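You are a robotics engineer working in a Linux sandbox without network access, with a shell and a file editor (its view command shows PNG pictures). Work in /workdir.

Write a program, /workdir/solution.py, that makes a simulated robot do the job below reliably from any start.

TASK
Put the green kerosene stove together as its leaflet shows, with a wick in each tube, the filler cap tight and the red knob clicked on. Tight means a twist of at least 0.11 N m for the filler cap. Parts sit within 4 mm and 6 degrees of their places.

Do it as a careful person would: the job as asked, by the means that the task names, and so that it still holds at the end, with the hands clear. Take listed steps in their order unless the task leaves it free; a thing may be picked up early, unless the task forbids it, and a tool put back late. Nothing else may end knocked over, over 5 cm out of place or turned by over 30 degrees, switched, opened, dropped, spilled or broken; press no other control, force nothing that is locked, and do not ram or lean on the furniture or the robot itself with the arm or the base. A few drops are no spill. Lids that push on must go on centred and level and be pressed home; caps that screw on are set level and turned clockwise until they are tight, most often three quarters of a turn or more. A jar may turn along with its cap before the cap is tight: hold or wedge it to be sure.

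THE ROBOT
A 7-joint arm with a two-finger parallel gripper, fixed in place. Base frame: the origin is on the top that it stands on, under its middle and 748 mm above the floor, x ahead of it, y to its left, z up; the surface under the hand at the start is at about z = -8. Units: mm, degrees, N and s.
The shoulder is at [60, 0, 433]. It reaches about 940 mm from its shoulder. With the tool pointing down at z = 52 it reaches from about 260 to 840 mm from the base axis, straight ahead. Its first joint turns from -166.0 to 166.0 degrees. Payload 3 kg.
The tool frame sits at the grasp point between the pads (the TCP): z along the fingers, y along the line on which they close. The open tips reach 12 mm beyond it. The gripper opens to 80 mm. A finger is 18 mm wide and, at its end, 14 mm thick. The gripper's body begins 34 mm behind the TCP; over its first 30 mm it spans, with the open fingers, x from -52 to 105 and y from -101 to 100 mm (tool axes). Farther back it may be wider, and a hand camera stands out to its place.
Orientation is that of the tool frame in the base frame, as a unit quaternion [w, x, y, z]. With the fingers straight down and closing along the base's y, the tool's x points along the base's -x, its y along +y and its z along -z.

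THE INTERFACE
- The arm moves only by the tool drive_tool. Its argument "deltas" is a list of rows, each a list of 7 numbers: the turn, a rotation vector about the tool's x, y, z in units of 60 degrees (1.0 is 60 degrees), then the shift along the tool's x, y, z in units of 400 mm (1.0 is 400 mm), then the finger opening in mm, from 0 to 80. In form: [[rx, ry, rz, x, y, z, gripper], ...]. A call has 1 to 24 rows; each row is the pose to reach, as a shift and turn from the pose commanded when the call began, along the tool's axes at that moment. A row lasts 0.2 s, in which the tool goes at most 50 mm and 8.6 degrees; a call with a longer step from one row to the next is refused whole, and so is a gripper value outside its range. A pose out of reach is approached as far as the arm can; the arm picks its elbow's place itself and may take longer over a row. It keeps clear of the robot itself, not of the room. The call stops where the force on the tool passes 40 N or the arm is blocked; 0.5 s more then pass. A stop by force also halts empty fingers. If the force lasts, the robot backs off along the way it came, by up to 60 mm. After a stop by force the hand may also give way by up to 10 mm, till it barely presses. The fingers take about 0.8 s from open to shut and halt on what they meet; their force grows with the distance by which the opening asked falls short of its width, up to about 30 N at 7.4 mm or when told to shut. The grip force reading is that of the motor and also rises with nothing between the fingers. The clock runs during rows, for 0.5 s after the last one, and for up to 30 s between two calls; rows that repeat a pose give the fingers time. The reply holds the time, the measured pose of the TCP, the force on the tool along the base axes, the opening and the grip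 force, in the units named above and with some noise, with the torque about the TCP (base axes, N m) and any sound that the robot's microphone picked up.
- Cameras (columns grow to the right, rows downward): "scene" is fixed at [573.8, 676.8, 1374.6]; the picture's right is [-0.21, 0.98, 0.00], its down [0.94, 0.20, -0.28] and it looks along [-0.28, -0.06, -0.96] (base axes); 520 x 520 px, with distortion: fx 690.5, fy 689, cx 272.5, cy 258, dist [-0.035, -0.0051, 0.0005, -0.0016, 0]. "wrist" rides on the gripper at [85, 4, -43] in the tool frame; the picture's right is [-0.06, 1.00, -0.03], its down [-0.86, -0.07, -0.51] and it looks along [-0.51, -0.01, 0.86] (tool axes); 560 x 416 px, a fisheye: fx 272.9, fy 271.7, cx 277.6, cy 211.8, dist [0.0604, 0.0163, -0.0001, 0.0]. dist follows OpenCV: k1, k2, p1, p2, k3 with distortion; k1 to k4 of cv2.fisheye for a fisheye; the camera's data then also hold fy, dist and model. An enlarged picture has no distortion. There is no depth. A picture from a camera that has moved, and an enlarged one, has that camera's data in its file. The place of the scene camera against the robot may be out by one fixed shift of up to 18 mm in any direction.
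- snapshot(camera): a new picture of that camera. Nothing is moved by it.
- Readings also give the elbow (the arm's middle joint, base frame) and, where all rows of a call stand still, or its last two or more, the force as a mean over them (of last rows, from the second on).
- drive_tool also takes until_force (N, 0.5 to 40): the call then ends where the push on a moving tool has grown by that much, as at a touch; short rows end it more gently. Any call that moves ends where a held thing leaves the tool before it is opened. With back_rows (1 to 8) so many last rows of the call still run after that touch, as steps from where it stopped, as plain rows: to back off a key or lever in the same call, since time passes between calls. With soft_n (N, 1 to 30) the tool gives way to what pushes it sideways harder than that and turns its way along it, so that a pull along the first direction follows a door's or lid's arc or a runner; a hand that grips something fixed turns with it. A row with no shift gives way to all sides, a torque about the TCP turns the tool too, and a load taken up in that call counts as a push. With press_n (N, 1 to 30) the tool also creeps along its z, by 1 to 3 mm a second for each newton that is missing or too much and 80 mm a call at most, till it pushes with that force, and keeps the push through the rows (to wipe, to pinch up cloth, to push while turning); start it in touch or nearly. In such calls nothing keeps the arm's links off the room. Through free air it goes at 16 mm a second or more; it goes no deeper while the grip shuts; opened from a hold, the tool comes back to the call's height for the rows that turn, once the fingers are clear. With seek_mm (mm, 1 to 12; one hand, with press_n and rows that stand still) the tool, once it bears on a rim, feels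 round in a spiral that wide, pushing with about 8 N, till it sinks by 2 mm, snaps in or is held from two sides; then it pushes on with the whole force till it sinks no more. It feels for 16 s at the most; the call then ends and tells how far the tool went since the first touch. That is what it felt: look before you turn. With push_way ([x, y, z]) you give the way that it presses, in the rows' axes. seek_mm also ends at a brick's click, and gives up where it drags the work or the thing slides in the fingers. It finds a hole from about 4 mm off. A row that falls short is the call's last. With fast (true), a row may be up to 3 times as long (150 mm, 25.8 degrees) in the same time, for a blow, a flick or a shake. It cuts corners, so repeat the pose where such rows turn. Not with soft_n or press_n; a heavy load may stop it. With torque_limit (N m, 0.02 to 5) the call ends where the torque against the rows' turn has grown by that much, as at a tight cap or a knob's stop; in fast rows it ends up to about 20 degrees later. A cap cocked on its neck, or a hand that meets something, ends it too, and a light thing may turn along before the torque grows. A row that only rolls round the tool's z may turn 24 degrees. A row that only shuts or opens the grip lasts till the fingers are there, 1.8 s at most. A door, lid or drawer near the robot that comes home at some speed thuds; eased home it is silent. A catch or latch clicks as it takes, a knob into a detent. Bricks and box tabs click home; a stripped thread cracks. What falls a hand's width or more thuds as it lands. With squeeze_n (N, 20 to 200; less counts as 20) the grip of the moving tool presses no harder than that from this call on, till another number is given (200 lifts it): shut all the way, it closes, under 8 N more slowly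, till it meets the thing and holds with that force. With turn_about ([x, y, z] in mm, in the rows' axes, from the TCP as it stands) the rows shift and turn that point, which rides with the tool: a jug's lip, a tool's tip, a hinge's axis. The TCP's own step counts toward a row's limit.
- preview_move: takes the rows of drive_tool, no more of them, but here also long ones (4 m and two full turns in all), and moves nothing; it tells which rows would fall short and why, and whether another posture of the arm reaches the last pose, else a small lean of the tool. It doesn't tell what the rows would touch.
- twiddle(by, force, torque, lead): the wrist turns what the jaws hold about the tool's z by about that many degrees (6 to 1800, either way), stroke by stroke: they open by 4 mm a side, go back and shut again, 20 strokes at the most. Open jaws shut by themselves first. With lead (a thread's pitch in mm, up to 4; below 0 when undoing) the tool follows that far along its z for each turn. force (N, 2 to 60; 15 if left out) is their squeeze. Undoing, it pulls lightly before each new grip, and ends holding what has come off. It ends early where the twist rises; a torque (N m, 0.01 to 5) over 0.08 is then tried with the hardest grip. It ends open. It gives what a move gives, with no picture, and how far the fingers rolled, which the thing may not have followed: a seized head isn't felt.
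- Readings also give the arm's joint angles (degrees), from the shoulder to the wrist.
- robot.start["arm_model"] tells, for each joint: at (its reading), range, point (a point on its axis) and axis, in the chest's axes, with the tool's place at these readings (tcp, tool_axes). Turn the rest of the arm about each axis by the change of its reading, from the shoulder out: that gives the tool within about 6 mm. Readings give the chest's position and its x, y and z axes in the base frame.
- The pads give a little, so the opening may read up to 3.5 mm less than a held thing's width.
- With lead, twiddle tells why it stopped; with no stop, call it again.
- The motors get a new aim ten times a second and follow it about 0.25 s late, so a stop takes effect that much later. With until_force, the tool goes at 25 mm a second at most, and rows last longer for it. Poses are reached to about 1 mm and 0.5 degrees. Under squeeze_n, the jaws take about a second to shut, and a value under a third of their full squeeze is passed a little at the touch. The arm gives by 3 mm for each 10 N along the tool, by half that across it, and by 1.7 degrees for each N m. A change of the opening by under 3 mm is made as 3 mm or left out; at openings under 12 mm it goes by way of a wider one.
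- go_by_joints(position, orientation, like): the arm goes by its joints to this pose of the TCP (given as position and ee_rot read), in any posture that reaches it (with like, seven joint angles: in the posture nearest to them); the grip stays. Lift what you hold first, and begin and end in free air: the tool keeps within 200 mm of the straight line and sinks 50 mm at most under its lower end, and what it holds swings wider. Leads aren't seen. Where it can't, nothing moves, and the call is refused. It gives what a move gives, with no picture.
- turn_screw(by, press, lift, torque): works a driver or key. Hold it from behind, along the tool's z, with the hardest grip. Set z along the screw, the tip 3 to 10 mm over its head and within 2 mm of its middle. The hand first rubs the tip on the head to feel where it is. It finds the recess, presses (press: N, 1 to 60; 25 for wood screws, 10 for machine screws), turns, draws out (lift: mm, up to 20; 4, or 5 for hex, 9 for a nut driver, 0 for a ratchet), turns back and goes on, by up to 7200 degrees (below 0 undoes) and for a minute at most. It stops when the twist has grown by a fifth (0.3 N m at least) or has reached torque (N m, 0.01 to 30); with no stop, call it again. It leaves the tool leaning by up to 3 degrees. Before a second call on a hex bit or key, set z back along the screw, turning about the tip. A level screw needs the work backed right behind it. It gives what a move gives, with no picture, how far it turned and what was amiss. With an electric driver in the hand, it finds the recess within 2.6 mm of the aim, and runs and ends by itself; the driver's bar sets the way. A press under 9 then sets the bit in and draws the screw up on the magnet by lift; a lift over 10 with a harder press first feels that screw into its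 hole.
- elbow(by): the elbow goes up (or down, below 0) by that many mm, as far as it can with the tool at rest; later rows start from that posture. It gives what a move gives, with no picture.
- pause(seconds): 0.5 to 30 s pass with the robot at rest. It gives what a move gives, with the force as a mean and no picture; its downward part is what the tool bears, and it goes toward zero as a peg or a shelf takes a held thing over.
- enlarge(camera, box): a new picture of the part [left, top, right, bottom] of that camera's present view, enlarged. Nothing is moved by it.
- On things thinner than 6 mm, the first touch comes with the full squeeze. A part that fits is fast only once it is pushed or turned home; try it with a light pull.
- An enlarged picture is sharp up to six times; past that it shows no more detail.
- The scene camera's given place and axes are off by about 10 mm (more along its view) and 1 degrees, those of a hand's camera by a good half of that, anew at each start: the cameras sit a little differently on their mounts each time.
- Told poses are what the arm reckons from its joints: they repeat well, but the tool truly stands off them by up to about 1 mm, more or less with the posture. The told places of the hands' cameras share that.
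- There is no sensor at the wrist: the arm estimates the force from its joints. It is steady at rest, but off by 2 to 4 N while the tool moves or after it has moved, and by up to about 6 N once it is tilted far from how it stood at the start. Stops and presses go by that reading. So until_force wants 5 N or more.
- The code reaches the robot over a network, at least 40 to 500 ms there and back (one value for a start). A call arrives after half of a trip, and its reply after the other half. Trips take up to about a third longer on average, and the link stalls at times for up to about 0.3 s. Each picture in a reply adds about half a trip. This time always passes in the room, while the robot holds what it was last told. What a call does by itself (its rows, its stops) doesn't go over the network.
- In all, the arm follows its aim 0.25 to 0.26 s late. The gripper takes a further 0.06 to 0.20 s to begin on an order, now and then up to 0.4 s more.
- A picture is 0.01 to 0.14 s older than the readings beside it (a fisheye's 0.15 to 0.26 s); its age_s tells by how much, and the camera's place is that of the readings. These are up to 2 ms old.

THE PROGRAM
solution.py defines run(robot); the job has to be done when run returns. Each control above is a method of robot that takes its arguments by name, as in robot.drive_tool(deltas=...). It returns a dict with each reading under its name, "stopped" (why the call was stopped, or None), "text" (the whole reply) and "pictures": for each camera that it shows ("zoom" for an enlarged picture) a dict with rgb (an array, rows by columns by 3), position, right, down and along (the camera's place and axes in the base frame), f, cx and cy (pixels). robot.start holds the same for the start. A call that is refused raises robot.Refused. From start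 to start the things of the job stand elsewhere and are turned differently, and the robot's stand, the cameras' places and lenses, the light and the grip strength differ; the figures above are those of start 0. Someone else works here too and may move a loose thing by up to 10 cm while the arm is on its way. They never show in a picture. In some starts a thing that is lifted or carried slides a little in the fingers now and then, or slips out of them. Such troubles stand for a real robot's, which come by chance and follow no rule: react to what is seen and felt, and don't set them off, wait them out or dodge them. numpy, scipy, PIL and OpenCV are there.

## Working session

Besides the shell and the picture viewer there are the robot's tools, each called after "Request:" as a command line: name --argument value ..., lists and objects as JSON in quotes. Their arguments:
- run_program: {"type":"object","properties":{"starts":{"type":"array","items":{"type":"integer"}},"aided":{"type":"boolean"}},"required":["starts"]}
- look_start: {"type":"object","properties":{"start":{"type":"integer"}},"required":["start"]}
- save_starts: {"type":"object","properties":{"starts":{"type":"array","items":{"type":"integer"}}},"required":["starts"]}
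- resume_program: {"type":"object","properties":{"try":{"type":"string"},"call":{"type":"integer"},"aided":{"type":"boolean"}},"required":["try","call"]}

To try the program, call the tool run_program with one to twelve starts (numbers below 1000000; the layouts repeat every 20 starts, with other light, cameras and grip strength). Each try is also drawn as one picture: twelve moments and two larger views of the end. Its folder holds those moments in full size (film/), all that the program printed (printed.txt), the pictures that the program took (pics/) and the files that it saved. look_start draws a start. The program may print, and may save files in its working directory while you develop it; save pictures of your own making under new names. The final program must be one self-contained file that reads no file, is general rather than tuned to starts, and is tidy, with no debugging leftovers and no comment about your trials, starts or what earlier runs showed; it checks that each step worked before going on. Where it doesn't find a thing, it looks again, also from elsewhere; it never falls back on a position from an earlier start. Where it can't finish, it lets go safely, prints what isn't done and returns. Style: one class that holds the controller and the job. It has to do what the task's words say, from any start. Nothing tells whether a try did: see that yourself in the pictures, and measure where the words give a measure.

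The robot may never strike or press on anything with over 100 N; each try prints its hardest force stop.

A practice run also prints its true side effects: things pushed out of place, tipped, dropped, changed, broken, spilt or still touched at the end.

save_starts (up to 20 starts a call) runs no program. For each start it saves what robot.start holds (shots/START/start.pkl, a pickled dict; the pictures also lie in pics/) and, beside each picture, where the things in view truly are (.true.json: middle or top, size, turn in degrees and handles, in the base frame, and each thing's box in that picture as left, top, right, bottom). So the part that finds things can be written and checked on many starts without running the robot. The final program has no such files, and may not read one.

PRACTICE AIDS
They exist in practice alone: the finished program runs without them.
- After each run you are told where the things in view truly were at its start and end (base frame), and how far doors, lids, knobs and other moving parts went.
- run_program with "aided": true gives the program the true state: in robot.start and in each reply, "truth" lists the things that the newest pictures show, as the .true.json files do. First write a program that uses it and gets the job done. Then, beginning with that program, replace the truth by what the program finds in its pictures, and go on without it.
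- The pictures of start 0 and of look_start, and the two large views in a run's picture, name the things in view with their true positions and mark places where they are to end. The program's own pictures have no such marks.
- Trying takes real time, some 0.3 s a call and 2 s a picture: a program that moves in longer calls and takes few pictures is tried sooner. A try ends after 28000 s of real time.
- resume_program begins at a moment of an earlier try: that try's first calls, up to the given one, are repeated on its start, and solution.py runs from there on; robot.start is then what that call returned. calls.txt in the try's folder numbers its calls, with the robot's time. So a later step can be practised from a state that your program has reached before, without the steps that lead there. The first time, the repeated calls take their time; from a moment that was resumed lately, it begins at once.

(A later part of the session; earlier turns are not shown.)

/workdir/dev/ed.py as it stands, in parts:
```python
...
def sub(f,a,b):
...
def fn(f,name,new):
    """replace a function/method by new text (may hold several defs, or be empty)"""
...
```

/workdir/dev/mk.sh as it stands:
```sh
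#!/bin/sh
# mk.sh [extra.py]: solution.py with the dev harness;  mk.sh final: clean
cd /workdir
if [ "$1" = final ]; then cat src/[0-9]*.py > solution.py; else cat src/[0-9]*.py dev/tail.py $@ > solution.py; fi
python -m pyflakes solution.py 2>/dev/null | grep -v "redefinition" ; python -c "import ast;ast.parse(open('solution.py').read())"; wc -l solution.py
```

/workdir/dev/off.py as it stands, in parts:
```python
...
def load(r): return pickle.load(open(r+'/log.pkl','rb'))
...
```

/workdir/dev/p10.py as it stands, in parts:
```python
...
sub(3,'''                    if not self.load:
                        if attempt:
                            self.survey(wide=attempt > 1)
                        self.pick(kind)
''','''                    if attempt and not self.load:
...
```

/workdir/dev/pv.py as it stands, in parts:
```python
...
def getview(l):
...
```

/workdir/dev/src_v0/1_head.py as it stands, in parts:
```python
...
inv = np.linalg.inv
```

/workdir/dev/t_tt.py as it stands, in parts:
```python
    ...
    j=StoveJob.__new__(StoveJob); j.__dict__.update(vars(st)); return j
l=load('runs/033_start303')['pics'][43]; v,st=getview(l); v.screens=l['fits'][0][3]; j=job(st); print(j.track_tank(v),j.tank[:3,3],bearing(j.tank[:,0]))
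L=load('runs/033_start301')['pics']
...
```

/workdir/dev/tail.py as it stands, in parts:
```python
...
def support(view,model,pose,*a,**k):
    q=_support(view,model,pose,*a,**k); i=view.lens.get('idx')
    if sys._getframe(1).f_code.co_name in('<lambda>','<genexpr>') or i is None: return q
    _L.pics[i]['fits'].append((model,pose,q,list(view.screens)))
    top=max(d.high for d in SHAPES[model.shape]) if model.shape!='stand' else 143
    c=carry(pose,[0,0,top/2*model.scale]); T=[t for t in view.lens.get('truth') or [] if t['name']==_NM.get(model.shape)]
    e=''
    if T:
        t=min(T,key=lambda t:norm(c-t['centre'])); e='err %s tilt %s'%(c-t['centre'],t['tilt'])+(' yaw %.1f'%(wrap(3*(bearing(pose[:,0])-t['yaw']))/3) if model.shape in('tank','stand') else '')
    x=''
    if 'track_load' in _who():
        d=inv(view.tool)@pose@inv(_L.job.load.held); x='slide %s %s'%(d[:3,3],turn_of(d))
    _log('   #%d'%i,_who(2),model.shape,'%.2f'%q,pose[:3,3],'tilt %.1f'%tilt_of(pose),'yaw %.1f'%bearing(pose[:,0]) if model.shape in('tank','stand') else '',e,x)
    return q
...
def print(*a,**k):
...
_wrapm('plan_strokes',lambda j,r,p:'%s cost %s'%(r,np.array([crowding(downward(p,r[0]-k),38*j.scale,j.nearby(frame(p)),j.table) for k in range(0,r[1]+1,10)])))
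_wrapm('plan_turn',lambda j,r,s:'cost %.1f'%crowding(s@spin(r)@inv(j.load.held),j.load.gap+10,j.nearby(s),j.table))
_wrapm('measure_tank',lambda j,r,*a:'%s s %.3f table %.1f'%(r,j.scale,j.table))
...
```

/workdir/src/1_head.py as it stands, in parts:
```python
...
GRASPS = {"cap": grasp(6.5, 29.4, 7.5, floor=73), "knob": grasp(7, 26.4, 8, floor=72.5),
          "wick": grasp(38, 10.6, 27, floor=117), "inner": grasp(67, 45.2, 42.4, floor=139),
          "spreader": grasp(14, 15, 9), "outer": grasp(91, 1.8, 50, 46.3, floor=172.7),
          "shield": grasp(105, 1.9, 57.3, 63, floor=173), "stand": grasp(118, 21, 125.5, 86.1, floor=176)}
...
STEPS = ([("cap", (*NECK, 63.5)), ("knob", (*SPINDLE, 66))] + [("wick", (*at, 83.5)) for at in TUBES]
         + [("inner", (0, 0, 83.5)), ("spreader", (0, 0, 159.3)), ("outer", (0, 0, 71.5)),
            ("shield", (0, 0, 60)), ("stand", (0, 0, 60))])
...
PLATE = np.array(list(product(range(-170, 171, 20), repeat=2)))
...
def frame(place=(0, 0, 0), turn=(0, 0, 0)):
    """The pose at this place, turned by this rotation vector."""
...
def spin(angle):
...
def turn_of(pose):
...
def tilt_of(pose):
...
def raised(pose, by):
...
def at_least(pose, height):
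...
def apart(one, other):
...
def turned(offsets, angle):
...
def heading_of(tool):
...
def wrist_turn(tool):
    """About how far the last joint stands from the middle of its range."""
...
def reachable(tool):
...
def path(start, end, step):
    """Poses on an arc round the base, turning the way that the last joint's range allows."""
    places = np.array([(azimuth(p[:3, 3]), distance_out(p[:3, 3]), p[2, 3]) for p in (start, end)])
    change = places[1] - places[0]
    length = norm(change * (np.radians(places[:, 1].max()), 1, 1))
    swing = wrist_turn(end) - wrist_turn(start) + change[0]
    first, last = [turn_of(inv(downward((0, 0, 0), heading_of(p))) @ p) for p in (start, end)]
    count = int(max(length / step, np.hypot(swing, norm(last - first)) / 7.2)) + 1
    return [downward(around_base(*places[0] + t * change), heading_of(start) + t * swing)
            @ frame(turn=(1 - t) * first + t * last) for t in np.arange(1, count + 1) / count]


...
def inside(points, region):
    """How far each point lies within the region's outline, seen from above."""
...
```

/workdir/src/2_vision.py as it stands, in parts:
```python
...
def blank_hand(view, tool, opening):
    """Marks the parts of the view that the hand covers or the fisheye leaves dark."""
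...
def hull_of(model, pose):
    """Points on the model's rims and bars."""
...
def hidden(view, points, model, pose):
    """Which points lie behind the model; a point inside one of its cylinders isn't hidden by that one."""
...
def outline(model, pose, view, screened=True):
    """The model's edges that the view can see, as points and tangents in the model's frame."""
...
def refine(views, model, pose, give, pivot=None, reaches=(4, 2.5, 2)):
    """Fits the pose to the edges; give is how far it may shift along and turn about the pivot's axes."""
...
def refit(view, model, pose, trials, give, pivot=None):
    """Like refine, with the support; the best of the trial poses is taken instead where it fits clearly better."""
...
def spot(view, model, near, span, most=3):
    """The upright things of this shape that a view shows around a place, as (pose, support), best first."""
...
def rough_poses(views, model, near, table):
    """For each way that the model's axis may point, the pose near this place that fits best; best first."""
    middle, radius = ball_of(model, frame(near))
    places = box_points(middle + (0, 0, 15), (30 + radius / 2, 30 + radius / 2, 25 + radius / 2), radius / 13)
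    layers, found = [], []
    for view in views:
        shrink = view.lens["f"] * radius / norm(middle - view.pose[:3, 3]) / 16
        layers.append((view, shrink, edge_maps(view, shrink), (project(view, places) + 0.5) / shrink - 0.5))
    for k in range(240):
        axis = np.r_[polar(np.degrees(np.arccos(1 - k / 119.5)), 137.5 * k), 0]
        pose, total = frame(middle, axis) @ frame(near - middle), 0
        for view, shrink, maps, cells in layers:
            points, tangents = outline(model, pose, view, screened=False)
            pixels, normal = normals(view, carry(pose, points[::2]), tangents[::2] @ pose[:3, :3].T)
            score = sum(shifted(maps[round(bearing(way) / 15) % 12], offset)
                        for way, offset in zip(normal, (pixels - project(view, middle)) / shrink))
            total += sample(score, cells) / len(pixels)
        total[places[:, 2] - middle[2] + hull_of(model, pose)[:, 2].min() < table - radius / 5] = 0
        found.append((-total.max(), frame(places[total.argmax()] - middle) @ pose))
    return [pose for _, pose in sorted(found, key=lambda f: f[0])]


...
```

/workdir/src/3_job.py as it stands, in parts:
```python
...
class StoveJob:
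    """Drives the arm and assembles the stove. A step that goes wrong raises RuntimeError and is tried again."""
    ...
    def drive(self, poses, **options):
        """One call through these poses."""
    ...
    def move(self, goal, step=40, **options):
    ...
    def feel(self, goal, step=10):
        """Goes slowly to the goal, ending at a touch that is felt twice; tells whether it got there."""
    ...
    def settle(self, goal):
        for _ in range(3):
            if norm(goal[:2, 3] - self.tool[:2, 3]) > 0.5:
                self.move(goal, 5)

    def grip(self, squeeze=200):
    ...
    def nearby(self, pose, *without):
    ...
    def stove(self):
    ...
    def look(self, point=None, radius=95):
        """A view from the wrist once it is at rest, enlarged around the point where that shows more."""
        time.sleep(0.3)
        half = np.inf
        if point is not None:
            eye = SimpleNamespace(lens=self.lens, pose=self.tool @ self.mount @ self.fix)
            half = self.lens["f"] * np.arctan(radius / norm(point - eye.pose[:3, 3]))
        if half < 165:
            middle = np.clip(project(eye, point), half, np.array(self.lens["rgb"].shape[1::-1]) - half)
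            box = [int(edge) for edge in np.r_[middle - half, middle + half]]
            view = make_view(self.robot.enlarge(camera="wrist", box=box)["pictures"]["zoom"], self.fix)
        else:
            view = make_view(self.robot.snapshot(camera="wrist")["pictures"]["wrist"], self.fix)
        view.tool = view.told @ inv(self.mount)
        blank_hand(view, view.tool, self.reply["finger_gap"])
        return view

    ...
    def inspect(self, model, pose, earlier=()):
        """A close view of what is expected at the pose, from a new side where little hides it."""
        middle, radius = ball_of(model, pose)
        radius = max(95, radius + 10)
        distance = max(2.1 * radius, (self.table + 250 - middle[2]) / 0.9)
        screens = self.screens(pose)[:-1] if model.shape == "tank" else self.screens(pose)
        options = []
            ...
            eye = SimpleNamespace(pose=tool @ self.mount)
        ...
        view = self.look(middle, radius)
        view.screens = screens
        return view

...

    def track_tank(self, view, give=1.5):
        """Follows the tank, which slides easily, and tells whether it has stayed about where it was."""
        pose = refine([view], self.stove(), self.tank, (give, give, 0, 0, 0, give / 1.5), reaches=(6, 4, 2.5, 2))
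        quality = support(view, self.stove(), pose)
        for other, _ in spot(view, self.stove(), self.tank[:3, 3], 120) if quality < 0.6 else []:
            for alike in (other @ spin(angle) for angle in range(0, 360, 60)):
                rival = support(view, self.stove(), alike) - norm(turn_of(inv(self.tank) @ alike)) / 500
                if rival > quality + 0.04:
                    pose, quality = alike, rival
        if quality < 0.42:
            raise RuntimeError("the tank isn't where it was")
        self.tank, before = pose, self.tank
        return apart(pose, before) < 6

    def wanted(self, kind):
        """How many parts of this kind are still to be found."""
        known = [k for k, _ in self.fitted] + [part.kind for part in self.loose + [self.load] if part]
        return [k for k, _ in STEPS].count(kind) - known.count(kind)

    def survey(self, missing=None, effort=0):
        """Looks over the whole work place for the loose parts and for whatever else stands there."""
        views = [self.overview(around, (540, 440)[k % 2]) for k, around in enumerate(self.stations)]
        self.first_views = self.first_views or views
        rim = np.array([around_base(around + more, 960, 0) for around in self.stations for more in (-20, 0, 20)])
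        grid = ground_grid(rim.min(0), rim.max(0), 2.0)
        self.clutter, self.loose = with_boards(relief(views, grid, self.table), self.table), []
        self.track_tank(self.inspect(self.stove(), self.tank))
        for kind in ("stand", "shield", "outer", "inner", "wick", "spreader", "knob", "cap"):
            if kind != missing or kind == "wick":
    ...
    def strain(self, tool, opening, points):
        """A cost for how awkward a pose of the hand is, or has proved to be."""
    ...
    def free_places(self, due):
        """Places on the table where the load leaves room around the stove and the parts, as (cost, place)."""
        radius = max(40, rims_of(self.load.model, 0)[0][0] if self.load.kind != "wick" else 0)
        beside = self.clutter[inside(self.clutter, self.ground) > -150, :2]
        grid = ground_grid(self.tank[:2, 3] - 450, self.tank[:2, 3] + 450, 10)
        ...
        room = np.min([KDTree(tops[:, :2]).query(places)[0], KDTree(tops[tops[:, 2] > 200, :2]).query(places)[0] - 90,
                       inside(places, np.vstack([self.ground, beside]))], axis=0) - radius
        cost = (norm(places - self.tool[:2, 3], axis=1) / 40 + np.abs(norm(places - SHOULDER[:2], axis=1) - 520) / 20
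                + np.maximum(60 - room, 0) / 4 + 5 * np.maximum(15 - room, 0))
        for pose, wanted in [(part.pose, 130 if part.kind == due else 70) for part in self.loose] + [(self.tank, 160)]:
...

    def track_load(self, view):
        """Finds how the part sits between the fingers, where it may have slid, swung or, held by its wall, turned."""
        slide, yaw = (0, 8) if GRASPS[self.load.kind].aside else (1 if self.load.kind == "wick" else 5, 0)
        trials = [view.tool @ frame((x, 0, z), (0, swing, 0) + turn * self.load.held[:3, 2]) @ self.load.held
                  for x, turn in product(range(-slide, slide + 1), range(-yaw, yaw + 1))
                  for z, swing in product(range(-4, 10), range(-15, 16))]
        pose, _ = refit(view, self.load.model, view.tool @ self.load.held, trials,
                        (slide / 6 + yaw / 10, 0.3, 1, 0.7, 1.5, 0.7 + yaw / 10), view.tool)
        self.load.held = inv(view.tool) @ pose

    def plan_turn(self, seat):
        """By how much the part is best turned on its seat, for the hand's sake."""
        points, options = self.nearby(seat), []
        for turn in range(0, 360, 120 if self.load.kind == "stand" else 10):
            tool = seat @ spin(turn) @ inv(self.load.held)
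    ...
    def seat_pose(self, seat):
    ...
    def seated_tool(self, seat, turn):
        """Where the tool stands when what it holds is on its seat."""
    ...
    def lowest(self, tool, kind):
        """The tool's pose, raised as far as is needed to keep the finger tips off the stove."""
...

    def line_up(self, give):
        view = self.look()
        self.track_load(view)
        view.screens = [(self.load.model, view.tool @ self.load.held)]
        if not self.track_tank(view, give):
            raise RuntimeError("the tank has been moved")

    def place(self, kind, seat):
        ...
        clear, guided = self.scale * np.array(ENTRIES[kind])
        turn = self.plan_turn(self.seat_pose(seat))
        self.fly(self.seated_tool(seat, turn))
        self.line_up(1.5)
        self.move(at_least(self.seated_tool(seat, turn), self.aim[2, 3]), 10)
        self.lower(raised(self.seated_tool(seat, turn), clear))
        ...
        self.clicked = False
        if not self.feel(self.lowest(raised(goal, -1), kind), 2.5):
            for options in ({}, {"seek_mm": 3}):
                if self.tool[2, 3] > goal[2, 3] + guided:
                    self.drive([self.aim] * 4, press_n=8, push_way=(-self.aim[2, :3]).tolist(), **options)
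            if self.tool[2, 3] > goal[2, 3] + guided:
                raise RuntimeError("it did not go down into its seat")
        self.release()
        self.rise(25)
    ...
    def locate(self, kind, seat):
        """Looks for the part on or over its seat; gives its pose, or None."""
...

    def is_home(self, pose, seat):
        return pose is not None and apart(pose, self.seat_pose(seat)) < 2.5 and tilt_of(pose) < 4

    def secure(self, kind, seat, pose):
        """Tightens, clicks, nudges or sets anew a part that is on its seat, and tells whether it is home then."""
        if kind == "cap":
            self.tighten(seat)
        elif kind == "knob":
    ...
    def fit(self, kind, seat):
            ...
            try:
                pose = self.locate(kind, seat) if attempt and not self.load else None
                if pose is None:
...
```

View /workdir/v/a.png

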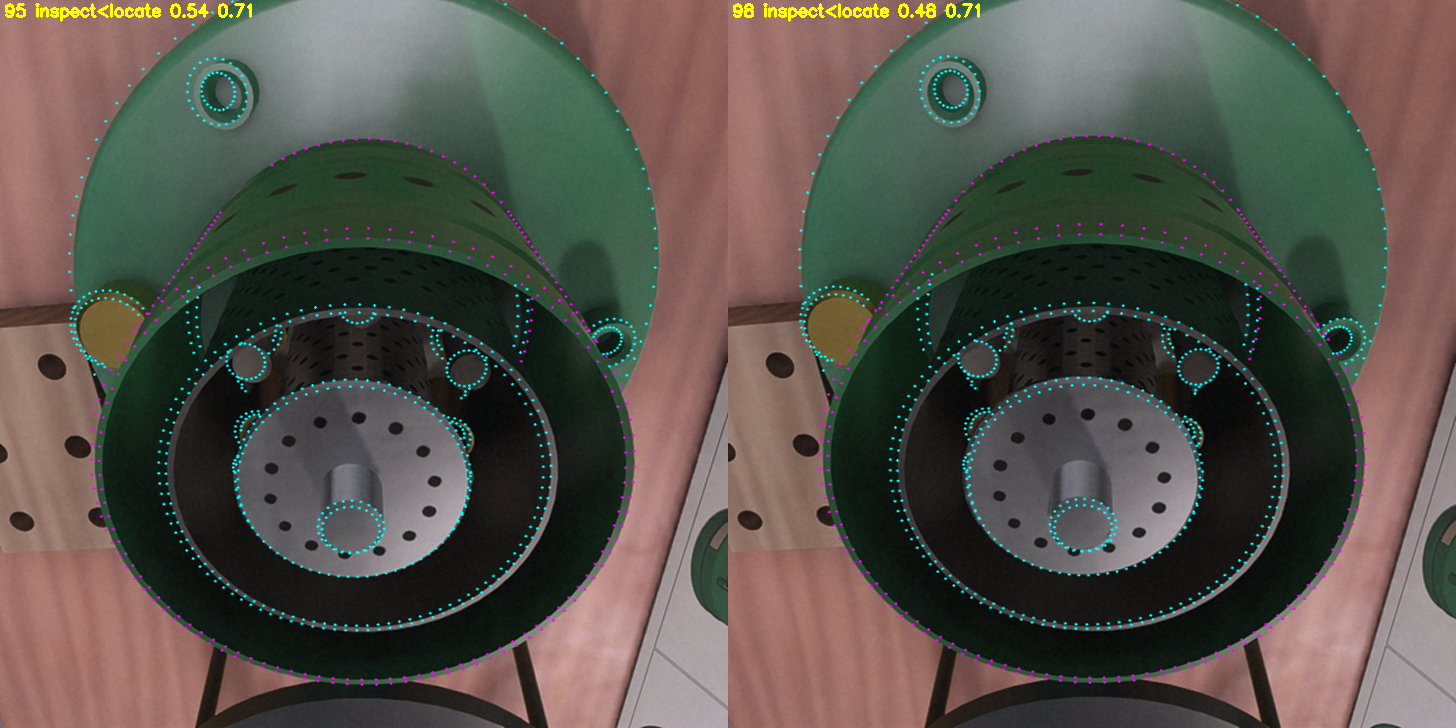

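```bash
cd /workdir/dev && cat > p26.py <<'E'
from ed import *
# slow turns in slow moves
sub(1,"np.hypot(swing, norm(last - first)) / 7.2)) + 1","np.hypot(swing, norm(last - first)) / min(7.2, step / 2))) + 1")
# round part only in the rough search
sub(2,"""    layers, found = [], []
    for view in views:
        shrink = view""","""    layers, found = [], []
    round_part = SimpleNamespace(drums=[d for d in model.drums if not d.at.any()], lines=[], scale=model.scale)
    for view in views:
        shrink = view""")
sub(2,"points, tangents = outline(model, pose, view, screened=False)","points, tangents = outline(round_part, pose, view, screened=False)")
sub(3,"""                self.move(goal, 5)
""","""                self.move(goal, 3, until_force=6)
""")
sub(3,"""        blank_hand(view, view.tool, self.reply["finger_gap"])
""","""        view.screens = [(self.load.model, view.tool @ self.load.held)] if self.load else []
        blank_hand(view, view.tool, self.reply["finger_gap"])
""")
sub(3,"""        view.screens = screens
        return view""","""        view.screens += screens
        return view""")
fn(3,'track_tank','''
    def track_tank(self, view, give=1.5):
        """Follows the tank, which slides easily, and tells whether the view shows it about where it was."""
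        pose = refine([view], self.stove(), self.tank, (give, give, 0, 0, 0, give / 1.5), reaches=(6, 4, 2.5, 2))
        there = support(view, self.stove(), pose) > 0.52
        if there:
            self.tank = pose
        return there

    def find_tank(self):
        """Looks at the whole tank until a view shows it where it was expected."""
        model, before, views = self.stove(), self.tank, []
        while len(views) < 4:
            views.append(view := self.inspect(model, self.tank, views))
            self.track_tank(view)
            others = spot(view, model, self.tank[:3, 3], 120) if support(view, model, self.tank) < 0.75 else []
            poses = [self.tank] + [other @ spin(angle) for other, _ in others for angle in range(0, 360, 60)]
            pose = max(poses, key=lambda pose: support(view, model, pose) - norm(turn_of(inv(before) @ pose)) / 500)
            if support(view, model, pose) > 0.52:
                self.tank, expected = pose, self.tank
                if apart(pose, expected) < 6:
                    return
        raise RuntimeError("the tank was not found")
''')
sub(3,"        self.track_tank(self.inspect(self.stove(), self.tank))\n","        self.find_tank()\n")
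fn(3,'track_load','''
    def track_load(self, view):
        """Finds how the part sits between the fingers, where it may have slid, swung or, held by its wall, turned."""
        slide, yaw = (0, 8) if GRASPS[self.load.kind].aside else (1 if self.load.kind == "wick" else 5, 0)
        swings = range(-30, 31, 2) if self.load.kind in ("cap", "knob", "spreader") else range(-15, 16)
        trials = [view.tool @ frame((x, 0, z), (0, swing, 0) + turn * self.load.held[:3, 2]) @ self.load.held
                  for x, turn in product(range(-slide, slide + 1), range(-yaw, yaw + 1))
                  for z, swing in product(range(-4, 10), swings)]
        view.screens = [(self.stove(), self.tank)]
        pose, _ = refit(view, self.load.model, view.tool @ self.load.held, trials,
                        (slide / 6 + yaw / 10, 0.3, 1, 0.7, 1.5, 0.7 + yaw / 10), view.tool)
        self.load.held = inv(view.tool) @ pose
        view.screens = [(self.load.model, pose)]
''')
fn(3,'plan_turn','''
    def plan_turn(self, seat, clear):
        """By how much the part is best turned on its seat, for the sake of the hand and its camera."""
        points, options = self.nearby(seat), []
        for turn in range(0, 360, 120 if self.load.kind == "stand" else 10):
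            tool = seat @ spin(turn) @ inv(self.load.held)
            eye = SimpleNamespace(pose=raised(tool, clear) @ self.mount)
            covered = hidden(eye, hull_of(self.load.model, raised(seat, clear)), self.stove(), self.tank).mean()
            options.append((self.strain(tool, self.load.gap + 10, points) - 100 * reachable(tool) + 8 * covered
                            + abs(wrist_turn(tool) - wrist_turn(self.tool)) / 180, turn))
        return min(options)[1]
''')
sub(3,"self.plan_turn(self.seat_pose(seat))","self.plan_turn(self.seat_pose(seat), clear)")
fn(3,'line_up','''
    def line_up(self, give):
        view = self.look()
        self.track_load(view)
        if not self.track_tank(view, give):
            raise RuntimeError("the tank isn't seen where it was")
''')
sub(3,"""        if not self.feel(self.lowest(raised(goal, -1), kind), 2.5):
            for options in ({}, {"seek_mm": 3}):
                if self.tool[2, 3] > goal[2, 3] + guided:
                    self.drive([self.aim] * 4, press_n=8, push_way=(-self.aim[2, :3]).tolist(), **options)
            if self""","""        for options in ({}, {"seek_mm": 3}):
            if self.feel(self.lowest(raised(goal, -1), kind), 2.5) or self.tool[2, 3] < goal[2, 3] + guided:
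                break
            self.drive([self.aim] * 4, press_n=8, push_way=(-self.aim[2, :3]).tolist(), **options)
        else:
            if self""")
sub(3,"self.move(at_least(self.seated_tool(seat, turn), self.aim[2, 3]), 10)","self.feel(at_least(self.seated_tool(seat, turn), self.aim[2, 3]))")
fn(3,'is_home','''
    def is_home(self, pose, seat):
        if pose is None:
            return False
        miss = (pose - self.seat_pose(seat))[:3, 3]
        return norm(miss[:2]) < 3.3 and abs(miss[2]) < 2.4 and tilt_of(pose) < 4
''')
sub(3,"""                pose = self.locate(kind, seat) if attempt and""","""                if attempt:
                    self.find_tank()
                pose = self.locate(kind, seat) if attempt and""")
sub(3,"beside = self.clutter[inside(self.clutter, self.ground) > -150, :2]","beside = self.clutter[(inside(self.clutter, self.ground) > -150) & (self.clutter[:, 2] < self.table + 60), :2]")
sub(3,"inside(places, np.vstack([self.ground, beside]))], axis=0)","inside(places, np.vstack([self.ground, beside])) + 15], axis=0)")
sub(3,"5 * np.maximum(15 - room, 0))","8 * np.maximum(12 - room, 0))")
E
python p26.py && cd .. && sed -i "s/_wrapm('plan_turn',lambda j,r,s:/_wrapm('plan_turn',lambda j,r,s,c:/" dev/tail.py && dev/mk.sh && cat > dev/t_fp.py <<'E'
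from pv import *
def job(R,i):
    D=load(R); l=D['pics'][i]; v,st=getview(l); j=StoveJob.__new__(StoveJob); j.__dict__.update(vars(st)); j.clutter=D['clutter']; j.lens=D['lens']
    first=next(getview(l)[1] for l in D['pics'] if l['who'].startswith('confirm'))
    j.ground=np.vstack([PLATE]+[hull_of(p.model,p.pose)[:,:2] for p in first.loose]+[hull_of(j.stove(),j.tank)[:,:2]]); return j,v,D
if __name__=='__main__':
    D=load('runs/036_start314')
    for i,due in zip([i for i,l in enumerate(D['pics']) if l['who'].startswith('set_down')],('cap','knob','knob')):
        j,v,_=job('runs/036_start314',i); j.clutter=j.clutter[norm(j.clutter[:,:2]-(600,263),axis=1)>0]; print(i,[(round(c),p) for c,p in j.free_places(due)[:3]])
    for i in (40,41,42,43):
        j,v,_=job('runs/036_start316',i); h=j.load.held; j.track_load(v); print(i,tilt_of(v.tool@j.load.held),(v.tool@j.load.held)[:3,3],j.track_tank(v),support(v,j.stove(),j.tank)); t=j.plan_turn(j.seat_pose(STEPS[1][1]),17); print(heading_of(j.seated_tool(STEPS[1][1],t)))
E
python dev/t_fp.py
```

```text
1656 solution.py
35 [(28, array([ 253.2 , -302.76])), (60, array([ 263.2 , -262.76])), (71, array([ 293.2 , -292.76]))]
48 [(49, array([ 253.9 , -302.74])), (62, array([ 263.9 , -262.74])), (93, array([ 293.9 , -292.74]))]
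98 [(49, array([ 253.62, -302.71])), (62, array([ 263.62, -262.71])), (92, array([ 293.62, -292.71]))]
40 3.3337216060708226 [377.76 287.62 121.47] True 0.877687394618988
-60.11171425825474
41 0.1515607388899119 [376.68 287.99  76.88] True 0.6274282336235046
-59.70551389227736
42 20.32670244066129 [374.48 291.49  81.09] True 0.8113425970077515
-59.86876772971508
43 1.8375943730431716 [377.65 282.81  76.97] True 0.760070264339447
-60.01628176139474
```

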